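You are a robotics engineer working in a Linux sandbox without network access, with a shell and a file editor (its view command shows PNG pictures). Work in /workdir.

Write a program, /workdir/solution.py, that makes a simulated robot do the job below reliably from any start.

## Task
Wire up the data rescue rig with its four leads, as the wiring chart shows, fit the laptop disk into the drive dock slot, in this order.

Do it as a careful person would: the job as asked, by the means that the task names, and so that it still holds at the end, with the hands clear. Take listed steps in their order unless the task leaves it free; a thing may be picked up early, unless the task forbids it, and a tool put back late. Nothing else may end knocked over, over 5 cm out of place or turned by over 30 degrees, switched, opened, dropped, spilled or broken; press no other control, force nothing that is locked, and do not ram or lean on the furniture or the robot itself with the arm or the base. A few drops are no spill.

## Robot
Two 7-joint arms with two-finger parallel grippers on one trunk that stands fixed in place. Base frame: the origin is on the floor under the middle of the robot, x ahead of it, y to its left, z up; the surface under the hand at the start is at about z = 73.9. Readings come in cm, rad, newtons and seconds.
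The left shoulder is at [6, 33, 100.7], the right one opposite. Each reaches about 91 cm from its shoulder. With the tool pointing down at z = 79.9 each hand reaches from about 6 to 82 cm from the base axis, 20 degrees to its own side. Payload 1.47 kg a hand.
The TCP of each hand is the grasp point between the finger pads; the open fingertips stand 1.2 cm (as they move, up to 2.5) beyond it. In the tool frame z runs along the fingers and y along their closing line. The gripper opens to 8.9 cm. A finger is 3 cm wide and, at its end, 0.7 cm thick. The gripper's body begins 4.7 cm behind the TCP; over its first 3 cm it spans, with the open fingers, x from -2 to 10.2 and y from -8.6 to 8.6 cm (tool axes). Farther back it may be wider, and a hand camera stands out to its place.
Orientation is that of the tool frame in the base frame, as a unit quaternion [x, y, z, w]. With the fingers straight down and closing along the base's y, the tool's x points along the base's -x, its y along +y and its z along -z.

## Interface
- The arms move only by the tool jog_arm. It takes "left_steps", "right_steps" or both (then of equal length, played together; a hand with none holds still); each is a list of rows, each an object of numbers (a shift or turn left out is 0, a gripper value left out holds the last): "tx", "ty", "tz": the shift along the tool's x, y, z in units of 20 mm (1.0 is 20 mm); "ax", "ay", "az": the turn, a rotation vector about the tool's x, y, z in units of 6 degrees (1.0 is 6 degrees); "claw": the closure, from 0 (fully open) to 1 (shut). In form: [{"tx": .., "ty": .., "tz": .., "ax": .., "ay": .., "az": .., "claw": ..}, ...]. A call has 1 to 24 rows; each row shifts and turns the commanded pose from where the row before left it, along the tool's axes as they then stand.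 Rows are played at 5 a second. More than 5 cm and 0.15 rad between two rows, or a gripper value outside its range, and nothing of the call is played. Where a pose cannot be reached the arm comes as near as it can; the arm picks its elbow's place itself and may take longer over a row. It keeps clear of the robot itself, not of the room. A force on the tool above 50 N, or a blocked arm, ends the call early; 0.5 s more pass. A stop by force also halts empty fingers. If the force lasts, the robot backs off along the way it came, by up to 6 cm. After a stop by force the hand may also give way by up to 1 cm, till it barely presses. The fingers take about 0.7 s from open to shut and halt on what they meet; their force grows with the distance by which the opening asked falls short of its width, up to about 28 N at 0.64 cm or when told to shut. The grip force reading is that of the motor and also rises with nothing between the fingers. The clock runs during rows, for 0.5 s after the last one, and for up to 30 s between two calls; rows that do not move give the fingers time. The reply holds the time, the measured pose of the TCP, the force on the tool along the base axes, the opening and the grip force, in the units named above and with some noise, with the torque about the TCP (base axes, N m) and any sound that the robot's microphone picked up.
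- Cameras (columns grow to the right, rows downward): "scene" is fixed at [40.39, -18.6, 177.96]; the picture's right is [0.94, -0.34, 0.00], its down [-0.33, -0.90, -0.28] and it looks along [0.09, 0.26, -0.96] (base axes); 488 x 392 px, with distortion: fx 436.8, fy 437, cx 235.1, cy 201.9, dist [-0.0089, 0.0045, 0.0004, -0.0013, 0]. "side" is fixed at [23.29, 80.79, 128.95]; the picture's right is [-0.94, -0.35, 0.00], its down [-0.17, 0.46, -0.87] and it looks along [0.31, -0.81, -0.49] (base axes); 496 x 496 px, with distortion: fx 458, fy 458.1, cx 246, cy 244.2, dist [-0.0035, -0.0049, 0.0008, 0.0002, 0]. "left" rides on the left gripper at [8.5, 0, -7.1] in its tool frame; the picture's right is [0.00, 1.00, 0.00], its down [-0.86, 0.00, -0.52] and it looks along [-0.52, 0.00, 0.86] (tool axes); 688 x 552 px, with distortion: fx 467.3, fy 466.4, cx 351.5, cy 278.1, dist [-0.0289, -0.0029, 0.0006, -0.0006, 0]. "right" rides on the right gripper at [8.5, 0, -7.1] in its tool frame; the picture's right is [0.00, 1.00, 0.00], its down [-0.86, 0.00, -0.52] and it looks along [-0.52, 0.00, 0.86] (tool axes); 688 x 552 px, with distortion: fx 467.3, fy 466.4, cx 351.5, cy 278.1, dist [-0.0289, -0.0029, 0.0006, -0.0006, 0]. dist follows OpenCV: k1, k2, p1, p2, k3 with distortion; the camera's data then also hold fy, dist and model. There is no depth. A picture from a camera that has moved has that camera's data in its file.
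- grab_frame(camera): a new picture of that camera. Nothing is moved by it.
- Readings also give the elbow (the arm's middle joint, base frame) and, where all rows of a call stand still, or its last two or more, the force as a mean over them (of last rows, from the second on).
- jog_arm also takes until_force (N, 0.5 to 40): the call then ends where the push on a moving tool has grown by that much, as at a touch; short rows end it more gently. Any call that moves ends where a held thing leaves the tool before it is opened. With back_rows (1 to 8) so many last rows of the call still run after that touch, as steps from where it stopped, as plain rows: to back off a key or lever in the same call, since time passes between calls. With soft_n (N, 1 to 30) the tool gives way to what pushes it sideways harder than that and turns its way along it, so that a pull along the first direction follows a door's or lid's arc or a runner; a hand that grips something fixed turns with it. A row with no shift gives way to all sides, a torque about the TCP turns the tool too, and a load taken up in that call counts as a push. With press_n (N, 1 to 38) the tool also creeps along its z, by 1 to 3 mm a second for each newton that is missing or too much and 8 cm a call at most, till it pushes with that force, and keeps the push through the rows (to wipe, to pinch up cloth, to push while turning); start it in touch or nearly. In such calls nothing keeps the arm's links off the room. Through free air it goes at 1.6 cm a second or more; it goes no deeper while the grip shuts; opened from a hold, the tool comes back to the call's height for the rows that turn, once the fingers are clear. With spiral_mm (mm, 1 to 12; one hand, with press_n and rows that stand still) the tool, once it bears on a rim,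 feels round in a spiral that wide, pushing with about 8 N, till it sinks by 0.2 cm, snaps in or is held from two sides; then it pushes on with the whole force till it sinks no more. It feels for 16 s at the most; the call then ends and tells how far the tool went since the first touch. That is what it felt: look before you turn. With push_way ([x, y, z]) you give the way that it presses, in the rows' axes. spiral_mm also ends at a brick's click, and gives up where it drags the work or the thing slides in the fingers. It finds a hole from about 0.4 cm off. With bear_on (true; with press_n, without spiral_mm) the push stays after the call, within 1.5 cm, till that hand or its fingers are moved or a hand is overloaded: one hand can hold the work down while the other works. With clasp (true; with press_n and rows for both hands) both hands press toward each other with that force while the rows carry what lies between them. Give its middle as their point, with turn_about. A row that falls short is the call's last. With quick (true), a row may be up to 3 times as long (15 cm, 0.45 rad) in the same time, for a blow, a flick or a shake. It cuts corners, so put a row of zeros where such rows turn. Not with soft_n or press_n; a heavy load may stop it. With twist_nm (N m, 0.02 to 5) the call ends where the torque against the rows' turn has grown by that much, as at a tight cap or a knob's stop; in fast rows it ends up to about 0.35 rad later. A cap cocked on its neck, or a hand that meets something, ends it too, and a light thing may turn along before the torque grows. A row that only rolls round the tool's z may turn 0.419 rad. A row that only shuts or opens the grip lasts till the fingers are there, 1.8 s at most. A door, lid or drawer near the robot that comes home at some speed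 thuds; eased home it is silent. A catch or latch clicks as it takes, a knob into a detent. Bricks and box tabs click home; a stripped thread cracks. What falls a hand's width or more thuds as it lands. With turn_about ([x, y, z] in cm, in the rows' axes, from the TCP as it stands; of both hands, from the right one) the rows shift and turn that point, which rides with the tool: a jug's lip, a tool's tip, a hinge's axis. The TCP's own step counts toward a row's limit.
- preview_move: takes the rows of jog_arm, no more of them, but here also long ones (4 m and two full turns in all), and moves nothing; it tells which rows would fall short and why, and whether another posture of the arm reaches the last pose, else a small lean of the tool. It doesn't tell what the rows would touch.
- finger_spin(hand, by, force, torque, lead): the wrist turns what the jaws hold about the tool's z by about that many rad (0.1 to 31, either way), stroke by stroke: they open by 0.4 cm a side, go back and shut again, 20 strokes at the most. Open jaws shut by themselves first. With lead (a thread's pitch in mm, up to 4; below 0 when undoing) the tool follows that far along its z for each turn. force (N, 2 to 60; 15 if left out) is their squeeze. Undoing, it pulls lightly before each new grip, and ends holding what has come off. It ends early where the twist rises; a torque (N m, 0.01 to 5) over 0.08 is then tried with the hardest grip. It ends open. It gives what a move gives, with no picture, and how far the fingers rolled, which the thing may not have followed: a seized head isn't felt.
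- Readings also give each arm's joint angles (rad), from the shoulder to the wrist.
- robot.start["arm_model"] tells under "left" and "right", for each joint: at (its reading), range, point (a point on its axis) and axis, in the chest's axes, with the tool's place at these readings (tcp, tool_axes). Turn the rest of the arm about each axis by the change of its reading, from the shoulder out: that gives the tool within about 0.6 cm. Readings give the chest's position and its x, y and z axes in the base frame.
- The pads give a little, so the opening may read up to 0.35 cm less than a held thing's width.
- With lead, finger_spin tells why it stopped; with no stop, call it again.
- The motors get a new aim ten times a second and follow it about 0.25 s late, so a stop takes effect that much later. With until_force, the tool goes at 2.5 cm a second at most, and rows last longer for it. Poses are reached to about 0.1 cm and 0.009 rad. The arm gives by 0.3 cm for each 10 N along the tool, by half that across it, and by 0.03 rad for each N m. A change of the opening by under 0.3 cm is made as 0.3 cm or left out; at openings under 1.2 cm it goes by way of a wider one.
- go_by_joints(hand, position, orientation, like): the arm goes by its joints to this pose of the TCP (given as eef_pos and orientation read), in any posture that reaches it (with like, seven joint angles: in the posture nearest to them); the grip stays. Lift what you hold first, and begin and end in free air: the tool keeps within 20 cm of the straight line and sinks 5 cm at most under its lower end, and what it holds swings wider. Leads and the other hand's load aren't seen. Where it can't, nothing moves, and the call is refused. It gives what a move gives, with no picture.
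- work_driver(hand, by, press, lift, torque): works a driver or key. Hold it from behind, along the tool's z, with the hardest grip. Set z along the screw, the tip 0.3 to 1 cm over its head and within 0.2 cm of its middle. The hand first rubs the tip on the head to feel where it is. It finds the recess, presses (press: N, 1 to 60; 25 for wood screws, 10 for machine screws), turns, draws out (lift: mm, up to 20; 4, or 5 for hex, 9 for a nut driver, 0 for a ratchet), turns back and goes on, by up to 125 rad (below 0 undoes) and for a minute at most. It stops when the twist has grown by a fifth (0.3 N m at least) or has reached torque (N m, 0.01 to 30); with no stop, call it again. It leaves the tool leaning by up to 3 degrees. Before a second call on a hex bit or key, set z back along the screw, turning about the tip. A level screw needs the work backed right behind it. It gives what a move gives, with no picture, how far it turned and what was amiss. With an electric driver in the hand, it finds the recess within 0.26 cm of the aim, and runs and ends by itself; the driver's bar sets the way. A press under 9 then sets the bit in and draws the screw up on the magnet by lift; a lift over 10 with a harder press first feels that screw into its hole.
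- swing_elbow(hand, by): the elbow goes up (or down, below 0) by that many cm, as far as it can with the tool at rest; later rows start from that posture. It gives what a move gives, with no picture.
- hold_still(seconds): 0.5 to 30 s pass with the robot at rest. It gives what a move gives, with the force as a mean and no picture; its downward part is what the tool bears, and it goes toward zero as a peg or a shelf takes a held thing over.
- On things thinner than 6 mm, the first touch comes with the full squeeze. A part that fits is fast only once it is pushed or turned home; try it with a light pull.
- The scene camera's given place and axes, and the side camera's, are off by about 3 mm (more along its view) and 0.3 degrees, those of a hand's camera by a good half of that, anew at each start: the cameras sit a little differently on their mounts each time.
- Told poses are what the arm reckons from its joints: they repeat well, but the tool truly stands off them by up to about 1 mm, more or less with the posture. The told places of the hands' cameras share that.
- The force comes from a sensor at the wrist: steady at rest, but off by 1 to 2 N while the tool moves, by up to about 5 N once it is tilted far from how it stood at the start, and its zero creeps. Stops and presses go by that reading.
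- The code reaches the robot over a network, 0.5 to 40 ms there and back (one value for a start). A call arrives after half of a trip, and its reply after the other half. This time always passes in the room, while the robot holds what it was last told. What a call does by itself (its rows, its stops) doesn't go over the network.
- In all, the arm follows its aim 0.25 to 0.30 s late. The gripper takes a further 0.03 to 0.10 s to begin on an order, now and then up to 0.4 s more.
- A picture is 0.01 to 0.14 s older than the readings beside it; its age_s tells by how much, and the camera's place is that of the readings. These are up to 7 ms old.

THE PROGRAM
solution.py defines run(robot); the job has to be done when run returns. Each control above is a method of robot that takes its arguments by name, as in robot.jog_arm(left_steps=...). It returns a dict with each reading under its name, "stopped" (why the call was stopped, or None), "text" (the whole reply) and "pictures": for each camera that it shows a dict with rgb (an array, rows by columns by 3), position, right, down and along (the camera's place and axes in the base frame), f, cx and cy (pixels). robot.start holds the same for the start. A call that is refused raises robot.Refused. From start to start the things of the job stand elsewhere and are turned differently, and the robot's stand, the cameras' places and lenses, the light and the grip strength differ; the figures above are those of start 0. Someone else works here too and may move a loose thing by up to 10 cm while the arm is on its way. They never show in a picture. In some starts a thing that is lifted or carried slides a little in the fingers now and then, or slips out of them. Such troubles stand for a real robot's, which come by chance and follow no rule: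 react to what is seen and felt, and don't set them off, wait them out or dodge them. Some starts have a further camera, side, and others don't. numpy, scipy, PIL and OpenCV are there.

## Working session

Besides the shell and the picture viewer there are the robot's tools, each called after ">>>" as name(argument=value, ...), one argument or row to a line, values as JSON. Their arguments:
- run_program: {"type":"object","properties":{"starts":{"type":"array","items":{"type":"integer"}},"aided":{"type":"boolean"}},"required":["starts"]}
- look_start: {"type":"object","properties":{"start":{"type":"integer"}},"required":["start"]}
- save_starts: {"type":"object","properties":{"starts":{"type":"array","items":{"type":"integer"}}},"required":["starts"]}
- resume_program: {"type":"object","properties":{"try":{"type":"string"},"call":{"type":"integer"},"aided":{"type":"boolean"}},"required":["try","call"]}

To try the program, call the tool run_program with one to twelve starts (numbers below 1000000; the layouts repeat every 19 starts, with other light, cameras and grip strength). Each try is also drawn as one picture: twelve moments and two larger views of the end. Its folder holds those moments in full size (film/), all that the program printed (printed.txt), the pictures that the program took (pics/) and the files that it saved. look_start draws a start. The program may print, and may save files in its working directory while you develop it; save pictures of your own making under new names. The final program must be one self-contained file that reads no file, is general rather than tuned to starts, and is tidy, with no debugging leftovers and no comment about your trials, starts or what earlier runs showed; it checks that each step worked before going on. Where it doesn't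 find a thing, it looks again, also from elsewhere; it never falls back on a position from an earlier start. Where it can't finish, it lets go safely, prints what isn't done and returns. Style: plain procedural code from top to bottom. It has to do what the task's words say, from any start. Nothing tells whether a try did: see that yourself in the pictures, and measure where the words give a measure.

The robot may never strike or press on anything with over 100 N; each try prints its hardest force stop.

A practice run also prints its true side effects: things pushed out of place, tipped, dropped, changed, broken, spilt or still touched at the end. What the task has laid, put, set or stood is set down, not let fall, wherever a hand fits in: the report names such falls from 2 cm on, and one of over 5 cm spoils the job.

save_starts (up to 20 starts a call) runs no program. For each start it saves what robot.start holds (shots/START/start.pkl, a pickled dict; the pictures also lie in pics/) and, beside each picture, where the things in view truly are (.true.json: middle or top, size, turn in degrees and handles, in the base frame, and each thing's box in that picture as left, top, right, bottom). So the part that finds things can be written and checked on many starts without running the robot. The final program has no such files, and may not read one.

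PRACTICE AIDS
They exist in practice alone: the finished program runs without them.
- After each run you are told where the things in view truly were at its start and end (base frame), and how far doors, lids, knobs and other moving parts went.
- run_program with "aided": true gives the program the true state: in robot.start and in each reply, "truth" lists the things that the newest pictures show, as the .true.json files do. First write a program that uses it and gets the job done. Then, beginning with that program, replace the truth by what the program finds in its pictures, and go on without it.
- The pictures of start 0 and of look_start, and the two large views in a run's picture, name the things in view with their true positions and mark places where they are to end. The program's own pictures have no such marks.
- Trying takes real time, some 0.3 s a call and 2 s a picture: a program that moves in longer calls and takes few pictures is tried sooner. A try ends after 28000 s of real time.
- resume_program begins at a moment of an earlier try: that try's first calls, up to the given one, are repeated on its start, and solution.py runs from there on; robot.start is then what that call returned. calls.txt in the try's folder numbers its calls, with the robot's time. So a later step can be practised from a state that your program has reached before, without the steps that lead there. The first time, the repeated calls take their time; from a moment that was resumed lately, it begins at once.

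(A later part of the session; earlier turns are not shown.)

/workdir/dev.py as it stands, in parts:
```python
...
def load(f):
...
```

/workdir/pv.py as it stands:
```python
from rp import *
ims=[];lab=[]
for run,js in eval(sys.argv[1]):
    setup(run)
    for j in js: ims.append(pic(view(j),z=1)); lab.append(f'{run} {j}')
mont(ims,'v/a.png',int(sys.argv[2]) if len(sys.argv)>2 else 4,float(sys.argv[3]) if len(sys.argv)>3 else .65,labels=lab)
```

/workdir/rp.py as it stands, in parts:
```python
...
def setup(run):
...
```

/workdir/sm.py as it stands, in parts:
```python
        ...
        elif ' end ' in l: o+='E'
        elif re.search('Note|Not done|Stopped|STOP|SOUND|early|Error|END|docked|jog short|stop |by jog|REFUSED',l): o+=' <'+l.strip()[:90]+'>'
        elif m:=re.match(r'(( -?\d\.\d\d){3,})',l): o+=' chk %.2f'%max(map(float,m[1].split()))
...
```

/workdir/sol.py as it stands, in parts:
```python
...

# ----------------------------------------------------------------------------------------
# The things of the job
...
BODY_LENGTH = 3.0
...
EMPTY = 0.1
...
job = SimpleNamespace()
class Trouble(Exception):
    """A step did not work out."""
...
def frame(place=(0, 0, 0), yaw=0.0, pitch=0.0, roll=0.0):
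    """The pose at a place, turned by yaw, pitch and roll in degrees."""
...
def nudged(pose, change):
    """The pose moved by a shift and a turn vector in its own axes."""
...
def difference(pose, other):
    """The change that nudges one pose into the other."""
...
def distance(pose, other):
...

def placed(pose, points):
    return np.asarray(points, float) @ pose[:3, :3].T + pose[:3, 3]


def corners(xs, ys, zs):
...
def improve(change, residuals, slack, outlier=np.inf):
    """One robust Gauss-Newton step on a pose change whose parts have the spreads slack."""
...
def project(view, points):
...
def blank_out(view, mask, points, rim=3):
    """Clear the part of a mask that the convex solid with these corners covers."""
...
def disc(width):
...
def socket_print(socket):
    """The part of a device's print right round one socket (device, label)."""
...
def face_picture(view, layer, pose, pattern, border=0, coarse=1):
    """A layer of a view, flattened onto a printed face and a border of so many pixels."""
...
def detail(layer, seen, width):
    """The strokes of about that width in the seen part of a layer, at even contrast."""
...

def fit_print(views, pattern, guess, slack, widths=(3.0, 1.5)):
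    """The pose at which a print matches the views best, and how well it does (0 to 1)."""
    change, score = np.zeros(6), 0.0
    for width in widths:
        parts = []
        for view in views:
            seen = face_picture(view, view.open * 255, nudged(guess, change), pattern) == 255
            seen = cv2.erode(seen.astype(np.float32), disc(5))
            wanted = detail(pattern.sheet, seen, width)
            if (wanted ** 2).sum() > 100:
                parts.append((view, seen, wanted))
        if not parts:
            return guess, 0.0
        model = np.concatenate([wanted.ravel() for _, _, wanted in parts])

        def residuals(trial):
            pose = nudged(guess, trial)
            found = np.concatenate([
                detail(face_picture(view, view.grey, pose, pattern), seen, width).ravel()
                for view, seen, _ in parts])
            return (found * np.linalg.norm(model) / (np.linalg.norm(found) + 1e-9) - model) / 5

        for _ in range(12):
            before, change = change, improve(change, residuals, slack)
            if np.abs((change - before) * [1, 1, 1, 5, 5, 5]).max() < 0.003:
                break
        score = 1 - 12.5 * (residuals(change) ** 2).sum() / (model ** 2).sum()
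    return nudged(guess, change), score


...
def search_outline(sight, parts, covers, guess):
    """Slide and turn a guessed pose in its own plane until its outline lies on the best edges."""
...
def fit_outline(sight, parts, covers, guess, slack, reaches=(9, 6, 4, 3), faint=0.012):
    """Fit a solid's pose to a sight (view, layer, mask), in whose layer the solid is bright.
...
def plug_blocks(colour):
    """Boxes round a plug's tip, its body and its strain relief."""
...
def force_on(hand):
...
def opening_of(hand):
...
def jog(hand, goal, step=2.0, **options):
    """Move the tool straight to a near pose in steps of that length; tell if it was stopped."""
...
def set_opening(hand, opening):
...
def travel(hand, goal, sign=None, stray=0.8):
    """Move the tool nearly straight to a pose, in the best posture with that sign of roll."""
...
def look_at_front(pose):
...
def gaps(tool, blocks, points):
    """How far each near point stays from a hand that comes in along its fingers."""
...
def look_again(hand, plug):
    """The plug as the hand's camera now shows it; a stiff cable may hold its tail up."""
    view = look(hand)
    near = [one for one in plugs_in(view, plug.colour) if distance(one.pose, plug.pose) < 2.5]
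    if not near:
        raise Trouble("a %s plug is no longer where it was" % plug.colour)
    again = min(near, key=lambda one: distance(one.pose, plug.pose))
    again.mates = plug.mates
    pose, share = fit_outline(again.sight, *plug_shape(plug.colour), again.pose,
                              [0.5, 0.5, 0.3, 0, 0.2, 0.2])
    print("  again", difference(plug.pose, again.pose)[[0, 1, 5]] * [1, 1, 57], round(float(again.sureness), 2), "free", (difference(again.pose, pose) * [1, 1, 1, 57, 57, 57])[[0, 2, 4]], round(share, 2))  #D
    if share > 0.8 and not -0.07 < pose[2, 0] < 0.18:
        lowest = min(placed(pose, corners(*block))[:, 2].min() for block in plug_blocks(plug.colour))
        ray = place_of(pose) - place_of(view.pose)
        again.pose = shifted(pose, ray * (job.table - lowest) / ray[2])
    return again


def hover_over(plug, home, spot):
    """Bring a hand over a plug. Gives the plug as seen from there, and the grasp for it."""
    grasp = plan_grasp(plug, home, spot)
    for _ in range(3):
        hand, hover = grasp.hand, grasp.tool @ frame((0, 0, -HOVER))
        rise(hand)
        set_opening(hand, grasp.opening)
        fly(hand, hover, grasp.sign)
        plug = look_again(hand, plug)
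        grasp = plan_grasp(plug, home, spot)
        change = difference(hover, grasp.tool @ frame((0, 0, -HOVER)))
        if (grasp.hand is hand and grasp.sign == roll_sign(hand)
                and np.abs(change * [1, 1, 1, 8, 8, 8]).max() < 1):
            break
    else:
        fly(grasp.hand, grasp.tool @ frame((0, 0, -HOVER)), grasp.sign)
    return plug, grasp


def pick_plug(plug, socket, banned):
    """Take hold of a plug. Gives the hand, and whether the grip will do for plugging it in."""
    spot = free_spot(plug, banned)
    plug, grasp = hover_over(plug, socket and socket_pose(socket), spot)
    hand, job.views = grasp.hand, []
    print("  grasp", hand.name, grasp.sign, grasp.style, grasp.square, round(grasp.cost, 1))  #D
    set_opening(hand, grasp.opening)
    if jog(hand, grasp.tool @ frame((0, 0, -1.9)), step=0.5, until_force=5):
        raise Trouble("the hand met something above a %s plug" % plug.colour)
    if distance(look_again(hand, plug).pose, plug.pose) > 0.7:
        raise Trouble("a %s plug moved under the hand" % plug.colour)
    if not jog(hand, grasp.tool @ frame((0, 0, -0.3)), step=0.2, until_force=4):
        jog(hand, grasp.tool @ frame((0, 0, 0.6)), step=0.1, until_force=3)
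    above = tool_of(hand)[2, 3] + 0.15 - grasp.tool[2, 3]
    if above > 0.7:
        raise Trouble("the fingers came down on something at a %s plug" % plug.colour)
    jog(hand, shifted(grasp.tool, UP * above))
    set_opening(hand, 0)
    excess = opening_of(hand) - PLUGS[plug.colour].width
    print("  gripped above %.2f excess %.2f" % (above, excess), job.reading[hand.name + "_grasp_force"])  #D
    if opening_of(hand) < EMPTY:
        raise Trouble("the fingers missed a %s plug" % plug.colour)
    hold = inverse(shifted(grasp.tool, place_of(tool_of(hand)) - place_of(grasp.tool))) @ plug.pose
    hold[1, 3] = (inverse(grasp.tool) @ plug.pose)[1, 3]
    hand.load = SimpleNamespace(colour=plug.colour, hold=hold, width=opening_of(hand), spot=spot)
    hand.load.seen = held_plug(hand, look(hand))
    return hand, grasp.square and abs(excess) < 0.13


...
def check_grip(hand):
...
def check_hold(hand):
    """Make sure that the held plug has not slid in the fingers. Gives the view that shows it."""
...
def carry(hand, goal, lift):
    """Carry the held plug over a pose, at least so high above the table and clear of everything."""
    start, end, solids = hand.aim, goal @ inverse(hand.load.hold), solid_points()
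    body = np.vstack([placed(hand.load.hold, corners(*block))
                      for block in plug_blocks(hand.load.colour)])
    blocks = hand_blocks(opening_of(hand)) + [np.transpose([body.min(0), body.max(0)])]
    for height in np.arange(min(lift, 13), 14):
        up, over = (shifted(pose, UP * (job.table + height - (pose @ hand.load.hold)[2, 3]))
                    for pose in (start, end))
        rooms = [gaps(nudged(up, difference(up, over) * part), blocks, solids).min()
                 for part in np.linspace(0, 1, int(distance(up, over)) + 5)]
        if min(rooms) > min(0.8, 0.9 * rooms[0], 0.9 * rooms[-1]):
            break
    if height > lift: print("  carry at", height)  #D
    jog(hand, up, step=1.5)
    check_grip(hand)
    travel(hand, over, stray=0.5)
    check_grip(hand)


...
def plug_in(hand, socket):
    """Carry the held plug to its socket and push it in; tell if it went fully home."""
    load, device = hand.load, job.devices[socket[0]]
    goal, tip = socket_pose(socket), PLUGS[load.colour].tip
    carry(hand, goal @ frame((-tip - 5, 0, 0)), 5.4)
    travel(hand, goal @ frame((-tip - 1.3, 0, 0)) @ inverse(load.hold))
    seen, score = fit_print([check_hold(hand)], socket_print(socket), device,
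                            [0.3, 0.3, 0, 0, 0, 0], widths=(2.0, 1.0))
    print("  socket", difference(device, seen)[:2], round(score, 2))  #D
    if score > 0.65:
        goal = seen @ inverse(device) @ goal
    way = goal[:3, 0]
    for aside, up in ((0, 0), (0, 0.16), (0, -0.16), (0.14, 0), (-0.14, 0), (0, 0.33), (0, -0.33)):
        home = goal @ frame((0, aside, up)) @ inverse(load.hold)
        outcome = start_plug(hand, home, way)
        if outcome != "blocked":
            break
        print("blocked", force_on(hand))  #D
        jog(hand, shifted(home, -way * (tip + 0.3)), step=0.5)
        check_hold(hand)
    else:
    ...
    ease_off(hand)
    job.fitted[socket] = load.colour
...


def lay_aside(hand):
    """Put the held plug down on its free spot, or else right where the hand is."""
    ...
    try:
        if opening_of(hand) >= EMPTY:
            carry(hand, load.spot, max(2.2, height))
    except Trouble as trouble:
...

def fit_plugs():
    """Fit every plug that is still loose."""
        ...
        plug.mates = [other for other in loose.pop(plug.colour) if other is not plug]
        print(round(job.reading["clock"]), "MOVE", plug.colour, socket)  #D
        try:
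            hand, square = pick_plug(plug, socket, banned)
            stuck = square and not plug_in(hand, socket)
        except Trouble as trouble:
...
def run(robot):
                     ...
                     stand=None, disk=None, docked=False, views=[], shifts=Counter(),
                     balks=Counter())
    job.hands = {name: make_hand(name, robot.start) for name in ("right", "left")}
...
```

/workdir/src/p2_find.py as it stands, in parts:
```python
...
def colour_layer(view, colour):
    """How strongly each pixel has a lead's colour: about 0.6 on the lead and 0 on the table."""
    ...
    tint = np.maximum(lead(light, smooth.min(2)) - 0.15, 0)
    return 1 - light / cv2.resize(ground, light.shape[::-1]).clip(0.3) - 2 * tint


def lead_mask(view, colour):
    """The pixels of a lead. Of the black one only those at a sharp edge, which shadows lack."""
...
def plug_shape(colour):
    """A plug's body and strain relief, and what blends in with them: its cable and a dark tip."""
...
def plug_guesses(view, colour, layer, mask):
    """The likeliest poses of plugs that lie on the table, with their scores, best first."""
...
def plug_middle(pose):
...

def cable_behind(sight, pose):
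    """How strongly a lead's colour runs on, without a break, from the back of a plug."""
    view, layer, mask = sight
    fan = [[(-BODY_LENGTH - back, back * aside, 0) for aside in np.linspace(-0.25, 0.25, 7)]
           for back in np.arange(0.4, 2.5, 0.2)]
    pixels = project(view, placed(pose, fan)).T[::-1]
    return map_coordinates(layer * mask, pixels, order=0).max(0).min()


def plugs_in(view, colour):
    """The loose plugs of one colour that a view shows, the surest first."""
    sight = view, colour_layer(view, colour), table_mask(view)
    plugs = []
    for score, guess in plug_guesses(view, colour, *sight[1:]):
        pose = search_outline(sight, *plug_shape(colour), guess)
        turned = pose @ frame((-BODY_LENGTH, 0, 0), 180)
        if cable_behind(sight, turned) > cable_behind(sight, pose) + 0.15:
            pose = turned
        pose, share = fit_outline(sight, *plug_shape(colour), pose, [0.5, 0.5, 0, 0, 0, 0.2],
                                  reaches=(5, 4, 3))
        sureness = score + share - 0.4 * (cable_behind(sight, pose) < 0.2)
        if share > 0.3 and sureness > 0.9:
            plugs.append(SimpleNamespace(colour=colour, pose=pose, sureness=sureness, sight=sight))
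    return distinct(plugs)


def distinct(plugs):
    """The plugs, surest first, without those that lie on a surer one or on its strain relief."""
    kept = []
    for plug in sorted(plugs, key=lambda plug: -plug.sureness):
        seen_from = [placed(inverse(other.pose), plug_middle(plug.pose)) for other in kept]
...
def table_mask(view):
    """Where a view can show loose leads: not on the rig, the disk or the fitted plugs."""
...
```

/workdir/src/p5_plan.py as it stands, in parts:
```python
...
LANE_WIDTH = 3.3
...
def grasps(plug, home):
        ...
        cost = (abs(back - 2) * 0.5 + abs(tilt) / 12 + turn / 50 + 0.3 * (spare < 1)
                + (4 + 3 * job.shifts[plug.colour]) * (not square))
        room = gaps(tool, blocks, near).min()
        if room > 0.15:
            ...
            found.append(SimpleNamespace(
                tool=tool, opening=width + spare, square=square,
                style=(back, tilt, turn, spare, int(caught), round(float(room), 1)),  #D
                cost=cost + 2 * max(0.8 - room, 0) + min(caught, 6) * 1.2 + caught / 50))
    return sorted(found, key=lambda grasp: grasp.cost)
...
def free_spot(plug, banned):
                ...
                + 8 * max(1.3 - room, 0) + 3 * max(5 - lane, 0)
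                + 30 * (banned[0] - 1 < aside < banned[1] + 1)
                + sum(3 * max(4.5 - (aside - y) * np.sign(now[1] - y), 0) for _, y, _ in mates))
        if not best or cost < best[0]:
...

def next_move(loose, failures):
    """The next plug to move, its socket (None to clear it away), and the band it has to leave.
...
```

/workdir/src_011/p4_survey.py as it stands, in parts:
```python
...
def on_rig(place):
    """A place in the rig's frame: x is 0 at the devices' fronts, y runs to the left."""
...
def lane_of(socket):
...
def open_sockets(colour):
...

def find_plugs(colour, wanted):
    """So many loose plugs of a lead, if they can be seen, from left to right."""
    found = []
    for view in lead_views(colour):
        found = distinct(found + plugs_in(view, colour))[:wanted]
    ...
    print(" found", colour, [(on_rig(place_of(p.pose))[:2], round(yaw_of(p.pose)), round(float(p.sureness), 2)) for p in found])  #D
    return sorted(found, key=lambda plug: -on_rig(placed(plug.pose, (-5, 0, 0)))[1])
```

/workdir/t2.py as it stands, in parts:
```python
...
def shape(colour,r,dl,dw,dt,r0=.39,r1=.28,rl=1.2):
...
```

```bash
cd /workdir && python t7.py "[('012_start56',(41,44,45))]" black
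```

```text
41 [(0.76, 60), (0.57, -120), (0.36, -150)] []
44 [(0.84, 50), (0.5, -150), (0.4, -110), (0.38, -110), (0.31, 70)] [(1.78, 53)]
45 [(0.75, -140), (0.55, 60), (0.54, -110), (0.4, 70), (0.32, 30)] [(1.3, 46)]
```

View /workdir/v/a.png

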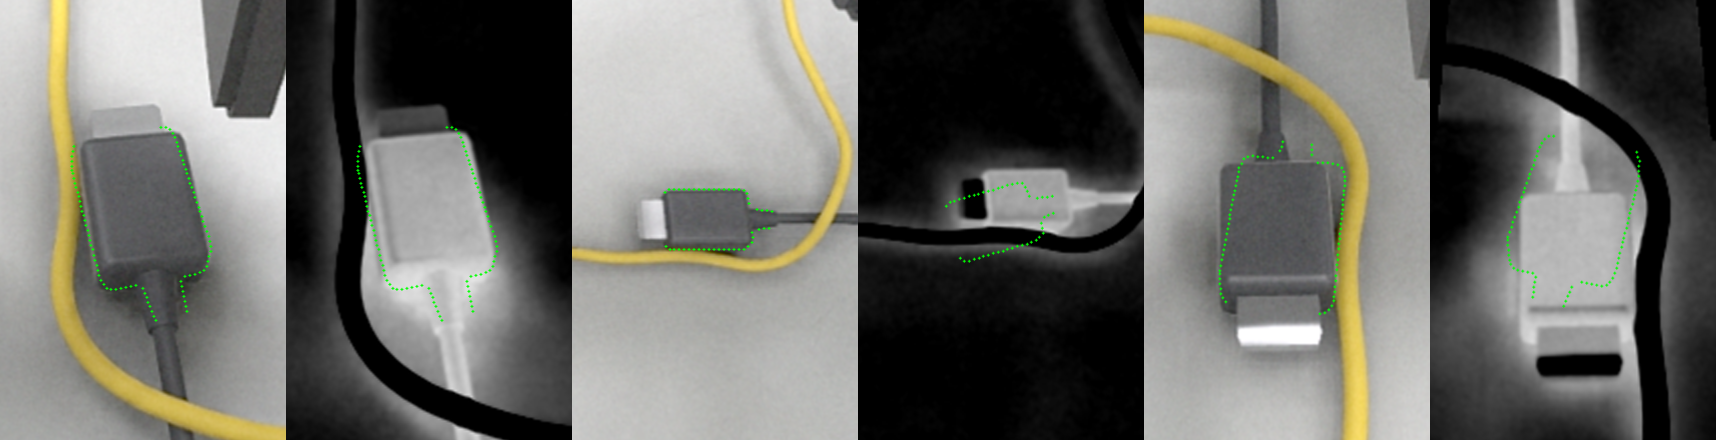

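```bash
cd /workdir && cp -r src src_012 && python - <<'E'
p='src/p2_find.py'; s=open(p).read()
a=s.index('def cable_behind('); b=s.index('def distinct(')
s=s[:a]+'''def cable_behind(sight, pose):
    """How strongly a lead's colour runs on from the back of a plug, short breaks aside."""
    view, layer, mask = sight
    fan = [[(-BODY_LENGTH - back, back * aside, 0) for aside in np.linspace(-0.25, 0.25, 7)]
           for back in np.arange(0.4, 2.9, 0.2)]
    pixels = project(view, placed(pose, fan)).T[::-1]
    return np.percentile(map_coordinates(layer * mask, pixels, order=0).max(0), 30)


def plugs_in(view, colour, expected=()):
    """The loose plugs of one colour that a view shows, the surest first."""
    layer, mask = colour_layer(view, colour), table_mask(view)
    bright = [lead_mask(view, other) for other in CHART if other not in (colour, "black")]
    whole = view, layer, mask
    sight = view, layer, mask * (1 - cv2.dilate(np.uint8(np.any(bright, axis=0)), disc(9)))
    plugs = []
    for score, guess in plug_guesses(view, colour, layer, mask) + [(0.45, one) for one in expected]:
        pose = search_outline(sight, *plug_shape(colour), guess)
        turned = pose @ frame((-BODY_LENGTH, 0, 0), 180)
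        if cable_behind(whole, turned) > cable_behind(whole, pose) + 0.15:
            pose = turned
        pose, share = fit_outline(sight, *plug_shape(colour), pose, [0.5, 0.5, 0, 0, 0, 0.2],
                                  reaches=(5, 4, 3))
        sureness = score + share - 0.4 * (cable_behind(whole, pose) < 0.2)
        if share > 0.3 and sureness > 0.9:
            plugs.append(SimpleNamespace(colour=colour, pose=pose, sureness=sureness, sight=sight))
    return distinct(plugs)


'''+s[b:]
s=s.replace("    return 1 - light / cv2.resize(ground, light.shape[::-1]).clip(0.3) - 2 * tint\n","    return (1 - light / cv2.resize(ground, light.shape[::-1]).clip(0.3) - 2 * tint).clip(-0.1)\n")
open(p,'w').write(s)

p='src/p5_plan.py'; s=open(p).read()
a=s.index('def next_move(')
s=s[:a]+'''def next_move(failures):
    """The next plug to move, its socket (None to clear it away), and the band it has to leave.

    The sockets are filled from right to left. A fitted cable hangs over the table in front of
    its sockets, so the plugs that lie there are cleared away first.
    """
    todo = sorted((failures[colour] // 4, lane_of(socket), colour, socket)
                  for colour in CHART for socket in open_sockets(colour))
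    _, lane, colour, socket = todo[0]
    loose = {one: find_plugs(one) for one in dict.fromkeys(entry[2] for entry in todo[:3])}
    plugs = loose.pop(colour)
    if not plugs:
        failures[colour] += 3
        raise Trouble("no loose %s plug was found" % colour)
    pair = len(todo) > 1 and todo[1][2] == colour
    if len(plugs) == 2 and on_rig(plug_middle(plugs[0].pose))[1] < lane + LANE_WIDTH:
        return plugs[0], todo[1][3] if pair else None, (-np.inf, lane + LANE_WIDTH)
    lanes = [lane_of(one) for one in CHART[colour] if pair or one == socket or one in job.fitted]
    now = on_rig(plug_middle(plugs[-1].pose))[1]
    band = min(min(lanes) - LANE_WIDTH, now), max(max(lanes) + LANE_WIDTH, now)
    for other in sum(loose.values(), []):
        ahead, aside, _ = on_rig(plug_middle(other.pose))
        if ahead > -22 and band[0] < aside < band[1] and job.shifts[other.colour] < 3:
            return other, None, band
    return plugs[-1], socket, (np.inf, np.inf)


'''
s=s.replace('''                + 30 * (banned[0] - 1 < aside < banned[1] + 1)
''','''                + np.interp(max(banned[0] - aside, aside - banned[1]), (0, 1, 4), (30, 5, 0))
''')
s=s.replace('''                + (4 + 3 * job.shifts[plug.colour]) * (not square))''','''                + (4 + 3 * job.shifts[plug.colour]) * (not square)
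                + 4 * job.misses[plug.colour, back])''')
s=s.replace("tool=tool, opening=width + spare, square=square,","tool=tool, opening=width + spare, square=square, back=back,").replace("caught / 50))","caught / 12))")
open(p,'w').write(s)

p='src/p4_survey.py'; s=open(p).read()
s=s.replace('''def find_plugs(colour, wanted):
    """So many loose plugs of a lead, if they can be seen, from left to right."""
    found = []
''','''def find_plugs(colour):
    """The loose plugs of a lead, as far as they can be seen, from left to right."""
    found, wanted = [], len(open_sockets(colour))
''')
s=s.replace('''    return sorted(found, key=lambda plug: -on_rig''','''    for plug in found:
        plug.mates = [other for other in found if other is not plug]
    return sorted(found, key=lambda plug: -on_rig''')
open(p,'w').write(s)
E
python build.py lib; python t7.py "[('012_start56',(41,44,45))]" black; for r in 55 49 54; do ./pr.sh 012_start$r | grep -B4 -A3 blocked | grep -v -E "^--|gripped" | cut -c1-140; echo; done
```

```text
41 [(0.76, 60), (0.57, -120), (0.36, -150)] [(1.52, 54)]
44 [(0.84, 50), (0.5, -150), (0.4, -110), (0.38, -110), (0.31, 70)] [(1.81, 54), (0.99, -97)]
45 [(0.75, -140), (0.55, 60), (0.54, -110), (0.4, 70), (0.32, 30)] [(1.54, 55)]
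#36 held [ 0.25 -0.1 -0.22] 0.97 [350.91 379.76]
#37 held [ 0.1 0.08 -1.85] 0.94 [351.08 380.51]
 socket [-0.03 0.14] 0.47
1.36:5 1.35:11 1.34:18 blocked [-18.3 -0.5 4.9]
#38 held [ 0.09 0.1 -2.06] 0.95 [351.11 380.63]
1.36:6 1.35:14 1.33:19 blocked [-19.3 0.2 5. ]
#39 held [ 0.11 0.09 -2.29] 0.95 [351.03 380.6 ]
1.37:6 1.36:12 1.35:18 blocked [-18.4 -0.2 4.7]
#40 held [ 0.08 0.1 -1.94] 0.93 [351.11 380.62]
1.38:5 1.37:11 1.35:18 blocked [-18.5 -0.5 4.7]
#41 held [ 0.08 0.1 -2.14] 0.94 [351.16 380.56]
1.21:1 1.03:4 0.78:4 0.60:9 0.47:10 0.21:12 snap [-12.1 0.3 1.7]
324 MOVE black 'SMALL MONITOR', 'VIDEO'

#17 held [-0.02 0.06 -2.75] 0.95 [349.51 379.53]
#18 held [ 0.14 0.06 -3.06] 0.93 [349.7 382.6]
 socket [0.12 0.09] 0.88
0.93:0 0.74:3 0.72:10 0.70:19 blocked [-19. 0.4 5.7]
#19 held [ 0.21 0.02 -4.5 ] 0.94 [349.72 381.91]
0.98:-0 0.80:3 0.62:6 0.45:11 0.35:15 -0.06:11 snap [-11.3 0.9 -0.6]
167 MOVE blue 'DRIVE DOCK', 'DATA'

#13 held [ 0.17 -0.09 -5.07] 0.9 [354.79 392.75]
#14 held [ 0.07 -0.04 -0.95] 0.97 [354.86 394.32]
 socket [-0.06 0.05] 0.95
0.95:-0 0.79:4 0.74:10 0.73:14 blocked [-14.3 1.7 3.6]
#15 held [ 0.14 -0.08 -2.63] 0.99 [354.68 393.98]
0.89:1 0.77:4 0.64:7 0.54:10 0.41:16 0.36:18 -0.01:15 snap [-15.2 -0.1 -0.7]
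#16 found red [[-9.23, 12.48], 41, 1.87]
#19 held [ 0.13 0.04 -9.18] 0.92 [354.64 392. ]
#20 held [ 0.29 -0.16 -3.01] 1.0 [354.83 394.8 ]
 socket [-0.11 0.03] 0.93
0.89:0 0.79:3 0.73:10 0.71:16 blocked [-15.6 0.9 4.3]
#21 held [ 0.31 -0.17 -3.47] 0.99 [354.66 394.47]
0.98:0 0.77:3 0.63:8 0.53:10 0.46:15 0.36:19 -0.02:16 snap [-15.9 0.3 -0.6]
152 MOVE blue 'DRIVE DOCK', 'DATA'
```

```bash
cd /workdir && python - <<'E'
import glob,re,numpy as np,collections
np.set_printoptions(precision=2,suppress=True)
S=collections.defaultdict(list); K=collections.defaultdict(list)
for f in glob.glob('runs/01[12]*/printed.txt'):
    for l in open(f):
        if m:=re.search(r'MOVE (\w+) \(.(\w)',l): c=m[1]+m[2]; nb=0
        if m:=re.search(r'grasp (\w)',l): h=m[1]
        if m:=re.search(r'gripped above (\S+)',l): ab=float(m[1])
        if m:=re.search(r'held \[(.*?)\]',l): hd=list(map(float,m[1].split()))
        if m:=re.search(r'socket \[(.*?)\] (\S+)',l): so=list(map(float,m[1].split()))+[float(m[2])]; K[c].append(so)
        if 'blocked' in l:
            if nb==0: print(f[5:16],c,h,ab,hd,so)
            nb+=1
        if (m:=re.search(r'snap \[(.*?)\]',l)) and nb==0: S[c+h].append(list(map(float,m[1].split()))+[ab]+hd)
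for k,v in sorted(S.items()): print(k,len(v),np.mean(v,0),np.std(v,0))
for k,v in sorted(K.items()): print(k,len(v),np.mean(v,0),np.std(v,0),np.sort(np.array(v)[:,2])[:5])
E
python pv.py "(('012*55',(37,)),('012*54',(14,20)))" 3 .9
```

```text
011_start47 redP l 0.07 [0.3, -0.21, -3.33] [-0.04, 0.02, 0.96]
012_start56 redP l -0.08 [0.31, -0.35, -2.12] [-0.18, -0.03, 0.96]
012_start55 yellowR r 0.08 [0.1, 0.08, -1.85] [-0.03, 0.14, 0.47]
012_start54 redD l 0.07 [0.07, -0.04, -0.95] [-0.06, 0.05, 0.95]
012_start54 redP l 0.08 [0.29, -0.16, -3.01] [-0.11, 0.03, 0.93]
012_start49 redD l 0.2 [0.14, 0.06, -3.06] [0.12, 0.09, 0.88]
012_start57 redD l 0.01 [0.38, -0.15, -5.08] [-0.1, 0.0, 0.95]
blackRl 1 [-9.8   0.2  -0.6   0.11  0.28 -0.03  0.13] [0. 0. 0. 0. 0. 0. 0.]
blackRr 15 [-15.46   0.49  -0.67   0.1    0.02   0.08  -2.99] [2.56 1.48 1.41 0.04 0.09 0.26 6.76]
blackSr 17 [-14.42   0.43   0.24   0.09   0.02  -0.03   0.23] [3.23 1.26 1.02 0.04 0.05 0.04 1.6 ]
blueDl 20 [-11.75   0.77   0.87   0.09   0.08  -0.04  -0.64] [2.83 1.09 0.87 0.05 0.06 0.05 1.1 ]
blueRl 11 [-13.3    0.52   0.17   0.09   0.18   0.    -3.77] [3.03 0.94 1.59 0.06 0.07 0.05 1.08]
blueRr 9 [-10.52   0.57   0.24   0.08   0.11   0.01  -2.63] [2.05 0.99 0.64 0.04 0.12 0.05 1.41]
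redDl 15 [-12.59   0.86   0.97   0.12   0.13  -0.    -3.44] [3.67 0.97 0.56 0.05 0.1  0.08 1.15]
redDr 2 [-14.25   0.7    0.75   0.12   0.07   0.02  -2.65] [2.25 2.   0.15 0.01 0.01 0.04 0.19]
redPl 17 [-13.13   0.52   0.49   0.1    0.19  -0.14  -1.73] [3.11 0.94 1.14 0.04 0.07 0.07 1.55]
yellowBr 18 [-11.66   0.2    0.73   0.12   0.05  -0.03  -0.46] [1.81 0.97 1.16 0.14 0.21 0.16 2.57]
yellowRl 4 [-15.     1.1    1.     0.08   0.07  -0.01  -0.37] [7.09 0.89 0.41 0.05 0.11 0.02 2.77]
yellowRr 14 [-12.82  -0.01   0.79   0.11   0.05   0.05  -1.58] [4.43 1.15 1.01 0.04 0.15 0.04 2.6 ]
blackR 16 [0.   0.02 0.89] [0.11 0.1  0.03] [0.83 0.86 0.86 0.88 0.89]
blackS 17 [-0.09  0.01  0.88] [0.11 0.04 0.04] [0.81 0.82 0.84 0.84 0.86]
blueD 20 [-0.02  0.03  0.93] [0.09 0.05 0.02] [0.86 0.9  0.91 0.91 0.92]
blueR 20 [-0.04  0.01  0.88] [0.09 0.09 0.03] [0.8  0.84 0.86 0.87 0.87]
redD 20 [0.01 0.02 0.92] [0.14 0.05 0.05] [0.79 0.8  0.83 0.87 0.88]
redP 20 [-0.03  0.03  0.94] [0.08 0.05 0.02] [0.88 0.92 0.93 0.93 0.93]
yellowB 18 [-0.03 -0.01  0.76] [0.12 0.05 0.09] [0.47 0.67 0.71 0.73 0.73]
yellowR 19 [-0.03  0.03  0.84] [0.1  0.09 0.11] [0.47 0.58 0.83 0.84 0.85]
```

View /workdir/v/a.png

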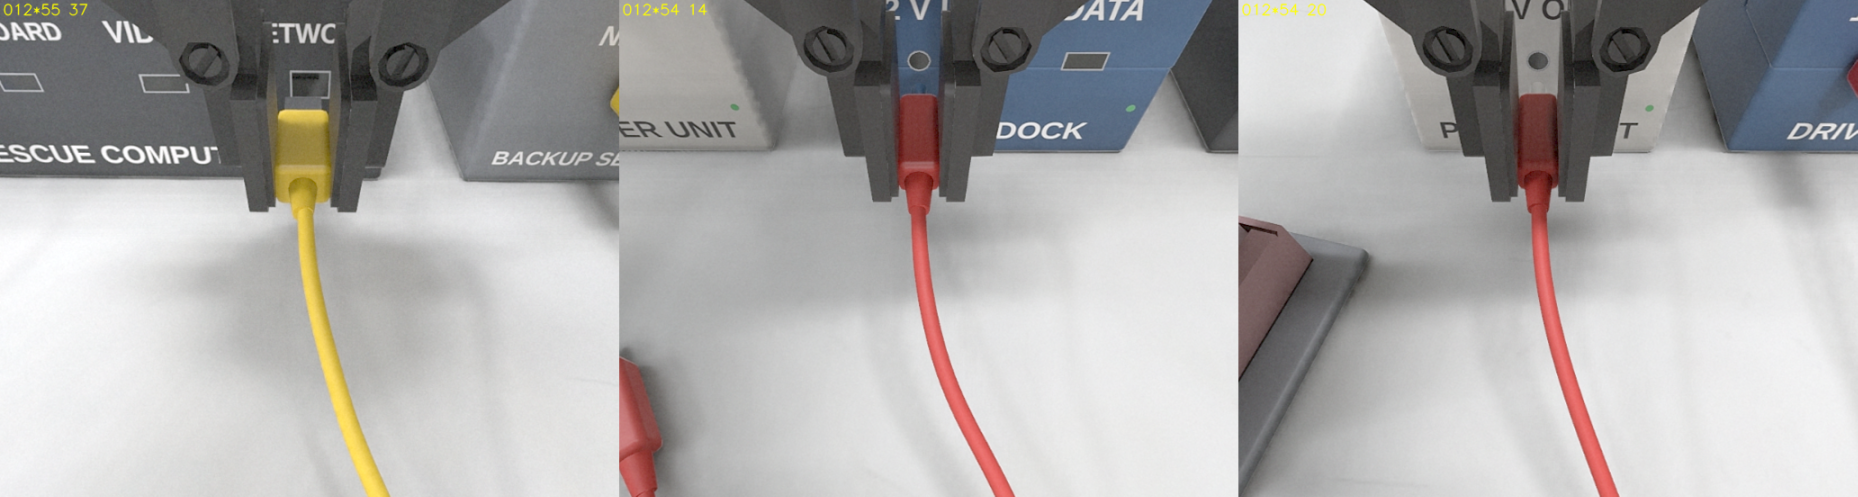

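```bash
cd /workdir && cat > t12.py <<'E'
from rp import *
R=[]
for D in sorted(glob.glob('runs/01[12]*')):
    L=setup(D[5:]); T=open(D+'/printed.txt').read()
    for m in re.finditer(r"#(\d+)  held[^\n]*\n  socket",T):
        j=int(m[1]); s=eval(re.findall(r"MOVE \w+ (\(.*\))",T[:m.start()])[-1]); v=view(j); dv=job.devices[s[0]]; ld=v.hand.load
        def f(**k):
            p,sc=fit_print([v],socket_print(s),k.pop('g',dv),[.3,.3,0,0,0,0],**k); return np.r_[difference(dv,p)[:2],sc]
        a=f(widths=(2.,1.))
        for b in plug_blocks(ld.colour): blank_out(v,v.open,placed(v.tool@ld.hold,corners(*b)),rim=1)
        b=f(widths=(2.,1.)); c=f(widths=(3.5,2.,1.)); d=max((f(widths=(2.,1.),g=dv@frame((0,y,0))) for y in (0,.2,-.2)),key=lambda r:r[2])
        R.append((a,b,c,d))
        if min(a[2],b[2],c[2],d[2])<.7 or np.ptp([a[1],b[1],c[1],d[1]])>.04: print(D[5:],j,s[0][0],ld.colour,a,b,c,d)
print(np.mean(R,0))
E
python t12.py
```

```text
011_start44 54 B yellow [ 0.35 -0.01  0.47] [-0.13 -0.01  0.94] [-0.13 -0.01  0.94] [-0.14 -0.    0.94]
012_start49 70 R yellow [-0.19  0.13  0.58] [-0.08  0.13  0.97] [-0.08  0.13  0.97] [-0.08  0.13  0.97]
012_start55 37 R yellow [-0.03  0.13  0.46] [-0.03  0.11  0.55] [-0.04 -0.27  0.96] [-0.04 -0.28  0.96]
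[[-0.03  0.02  0.88]
 [-0.04  0.02  0.93]
 [-0.04  0.02  0.93]
 [-0.04  0.02  0.93]]
```

```bash
cd /workdir && python - <<'E'
p='src/p5_plan.py'; s=open(p).read()
a=s.index('def next_move(')
s=s[:a]+'''def next_move(todo):
    """The next plug to move, its socket (None to clear it away), and the band it has to leave.

    The sockets to do come as (colour, socket), from right to left. A fitted cable hangs over
    the table in front of its sockets, so the plugs that lie there are cleared away first.
    """
    colour, socket = todo[0]
    loose = {one: find_plugs(one) for one in dict(todo[:3])}
    plugs, lane = loose.pop(colour), lane_of(socket)
    if not plugs:
        raise Trouble("no loose %s plug was found" % colour)
    second = dict(todo[1:2]).get(colour)
    if len(plugs) == 2 and on_rig(plug_middle(plugs[0].pose))[1] < lane + LANE_WIDTH:
        return plugs[0], second, (-np.inf, lane + LANE_WIDTH)
    edges = [lane_of(one) + side * LANE_WIDTH for one in CHART[colour] for side in (-1, 1)
             if one in (socket, second, *job.fitted)] + [on_rig(plug_middle(plugs[-1].pose))[1]]
    for other in sum(loose.values(), []):
        ahead, aside, _ = on_rig(plug_middle(other.pose))
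        if (ahead > -22 and min(edges) < aside < max(edges)
                and job.shifts[other.colour] + job.failures[colour] < 4):
            return other, None, (min(edges), max(edges))
    return plugs[-1], socket, (np.inf, np.inf)


'''
open(p,'w').write(s)

p='src/p6_leads.py'; s=open(p).read()
s=s.replace('''    near = [one for one in plugs_in(view, plug.colour) if distance(one.pose, plug.pose) < 2.5]
''','''    near = [one for one in plugs_in(view, plug.colour, [plug.pose])
            if distance(one.pose, plug.pose) < 2.5]
''')
s=s.replace('''    hand, job.views = grasp.hand, []
''','''    hand = grasp.hand
    job.misses[plug.colour, grasp.back] += 1
''')
s=s.replace('''    set_opening(hand, grasp.opening)
    if jog(hand, grasp.tool @ frame((0, 0, -1.9))''','''    set_opening(hand, grasp.opening)
    at_rest = force_on(hand)
    if jog(hand, grasp.tool @ frame((0, 0, -1.9))''')
s=s.replace('''    hand.load = SimpleNamespace(colour=plug.colour, hold=hold, width=opening_of(hand), spot=spot)
''','''    hand.load = SimpleNamespace(colour=plug.colour, hold=hold, width=opening_of(hand), spot=spot,
                                at_rest=at_rest)
''')
s=s.replace('''    jog(hand, up, step=1.5)
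    check_grip(hand)
    travel(hand, over, stray=0.5)
    check_grip(hand)
''','''    for pose in poses_between(start, up, 2.8) + poses_between(up, over, 3.5):
        before = hand.aim
        travel(hand, pose, stray=0.4)
        check_grip(hand)
        if np.linalg.norm(force_on(hand) - hand.load.at_rest) > 3: print("  pull", force_on(hand) - hand.load.at_rest)  #D
        if np.linalg.norm(force_on(hand) - hand.load.at_rest) > 6:
            jog(hand, before)
            hand.load.spot = None
            raise Trouble("the %s lead is caught" % hand.load.colour)
''')
s=s.replace('''        rooms = [gaps(nudged(up, difference(up, over) * part), blocks, solids).min()
                 for part in np.linspace(0, 1, int(distance(up, over)) + 5)]
''','''        rooms = [gaps(pose, blocks, solids).min() for pose in [up] + poses_between(up, over, 0.8)]
''')
s=s.replace('''    seen, score = fit_print([check_hold(hand)], socket_print(socket), device,
                            [0.3, 0.3, 0, 0, 0, 0], widths=(2.0, 1.0))
''','''    view = check_hold(hand)
    for block in plug_blocks(load.colour):
        blank_out(view, view.open, placed(view.tool @ load.hold, corners(*block)), rim=1)
    seen, score = fit_print(view, socket_print(socket), device, [0.3, 0.3, 0, 0, 0, 0],
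                            widths=(3.5, 2.0, 1.0))
''')
s=s.replace("((0, 0), (0, 0.16), (0, -0.16), (0.14, 0), (-0.14, 0), (0, 0.33), (0, -0.33))","((0, 0.04), (0, 0.2), (0, -0.13), (0.15, 0), (-0.15, 0), (0, 0.36), (0, -0.3))")
s=s.replace('''        if opening_of(hand) >= EMPTY:
            carry(''','''        if opening_of(hand) >= EMPTY and load.spot is not None:
            carry(''')
a=s.index('def fit_plugs(')
s=s[:a]+'''def move_plug(todo):
    """Make the next move with a plug. Gives the socket in which it stopped short, if any."""
    try:
        plug, socket, banned = next_move(todo)
        hand, square = pick_plug(plug, socket, banned)
        if not square:
            lay_aside(hand)
        elif not plug_in(hand, socket):
            return socket
        job.misses.clear()
    except Trouble as trouble:
        print("Note:", trouble)
        job.failures[todo[0][0]] += 1
        for hand in job.hands.values():
            if hand.load:
                lay_aside(hand)
    job.views = []
    return None


def empty_sockets():
    """The sockets of the chart whose rim can be seen, so that no plug is in them."""
    empty = []
    for name, device in job.devices.items():
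        view = look_at_front(device)
        for socket in job.fitted if view else ():
            if socket[0] == name:
                score = fit_print(view, socket_print(socket), device, [0.3, 0.3, 0, 0, 0, 0],
                                  widths=(2.0, 1.0))[1]
                print(" %.2f" % score, end="")  #D
                empty += [socket] * int(score > 0.58)
    return empty


def wire_up():
    """Fit all the leads as the chart shows, and see that none has come out again."""
    for _ in range(40):
        if not any(map(open_sockets, CHART)):
            for socket in empty_sockets():
                job.failures[job.fitted.pop(socket)] += 1
        todo = sorted(((colour, socket) for colour in CHART for socket in open_sockets(colour)),
                      key=lambda entry: (job.failures[entry[0]] // 5, lane_of(entry[1])))
        if not todo:
            return
        if job.failures[todo[0][0]] >= 10:
            break
        stuck = move_plug(todo)
        if stuck:
            raise Trouble("the %s plug stopped short in %s" % (job.fitted.pop(stuck), " ".join(stuck)))
    raise Trouble("too many attempts at the leads failed")


'''
s=s.replace('''        hand, square = pick_plug(plug, socket, banned)
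        if not''','''        print(round(job.reading["clock"]), "MOVE", plug.colour, socket)  #D
        hand, square = pick_plug(plug, socket, banned)
        if not''')
open(p,'w').write(s)

p='src/p0_facts.py'; s=open(p).read()
s=s.replace('''def placed(''','''def poses_between(start, end, step):
    """Evenly spaced poses on the straight way from one pose to another, without the first."""
    change = difference(start, end)
    count = int(np.linalg.norm(change * [1, 1, 1, 5, 5, 5]) / step) + 1
    return [nudged(start, change * (index + 1) / count) for index in range(count)]


def placed(''')
open(p,'w').write(s)

p='src/p1_vision.py'; s=open(p).read()
a=s.index('def fit_print('); b=s.index('# ------',a)
s=s[:a]+'''def fit_print(view, pattern, guess, slack, widths=(3.0, 1.5)):
    """The pose at which a print matches a view best, and how well it does (0 to 1)."""
    change, score = np.zeros(6), 0.0
    for width in widths:
        seen = face_picture(view, view.open * 255, nudged(guess, change), pattern) == 255
        seen = cv2.erode(seen.astype(np.float32), disc(5))
        model = detail(pattern.sheet, seen, width).ravel()
        if model @ model < 100:
            return guess, 0.0

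        def residuals(trial):
            face = face_picture(view, view.grey, nudged(guess, trial), pattern)
            found = detail(face, seen, width).ravel()
            return (found * np.linalg.norm(model) / (np.linalg.norm(found) + 1e-9) - model) / 5

        for _ in range(12):
            before, change = change, improve(change, residuals, slack)
            if np.abs((change - before) * [1, 1, 1, 5, 5, 5]).max() < 0.003:
                break
        score = 1 - 12.5 * (residuals(change) ** 2).sum() / (model @ model)
    return nudged(guess, change), score


'''+s[b:]
open(p,'w').write(s)
import re
for p in ('src/p4_survey.py','src/p7_disk.py'):
    s=open(p).read(); s=re.sub(r'fit_print\(\[(\w+)\]',r'fit_print(\1',s)
    s=s.replace("balks=Counter())","balks=Counter(), misses=Counter(), failures=Counter())")
    open(p,'w').write(s)
E
sed -i 's/|by jog|REFUSED/|by jog|REFUSED|pull/' sm.py; python build.py; python -m pyflakes sol.py 2>&1 | head
```

```text
python3.13: No module named pyflakes
```

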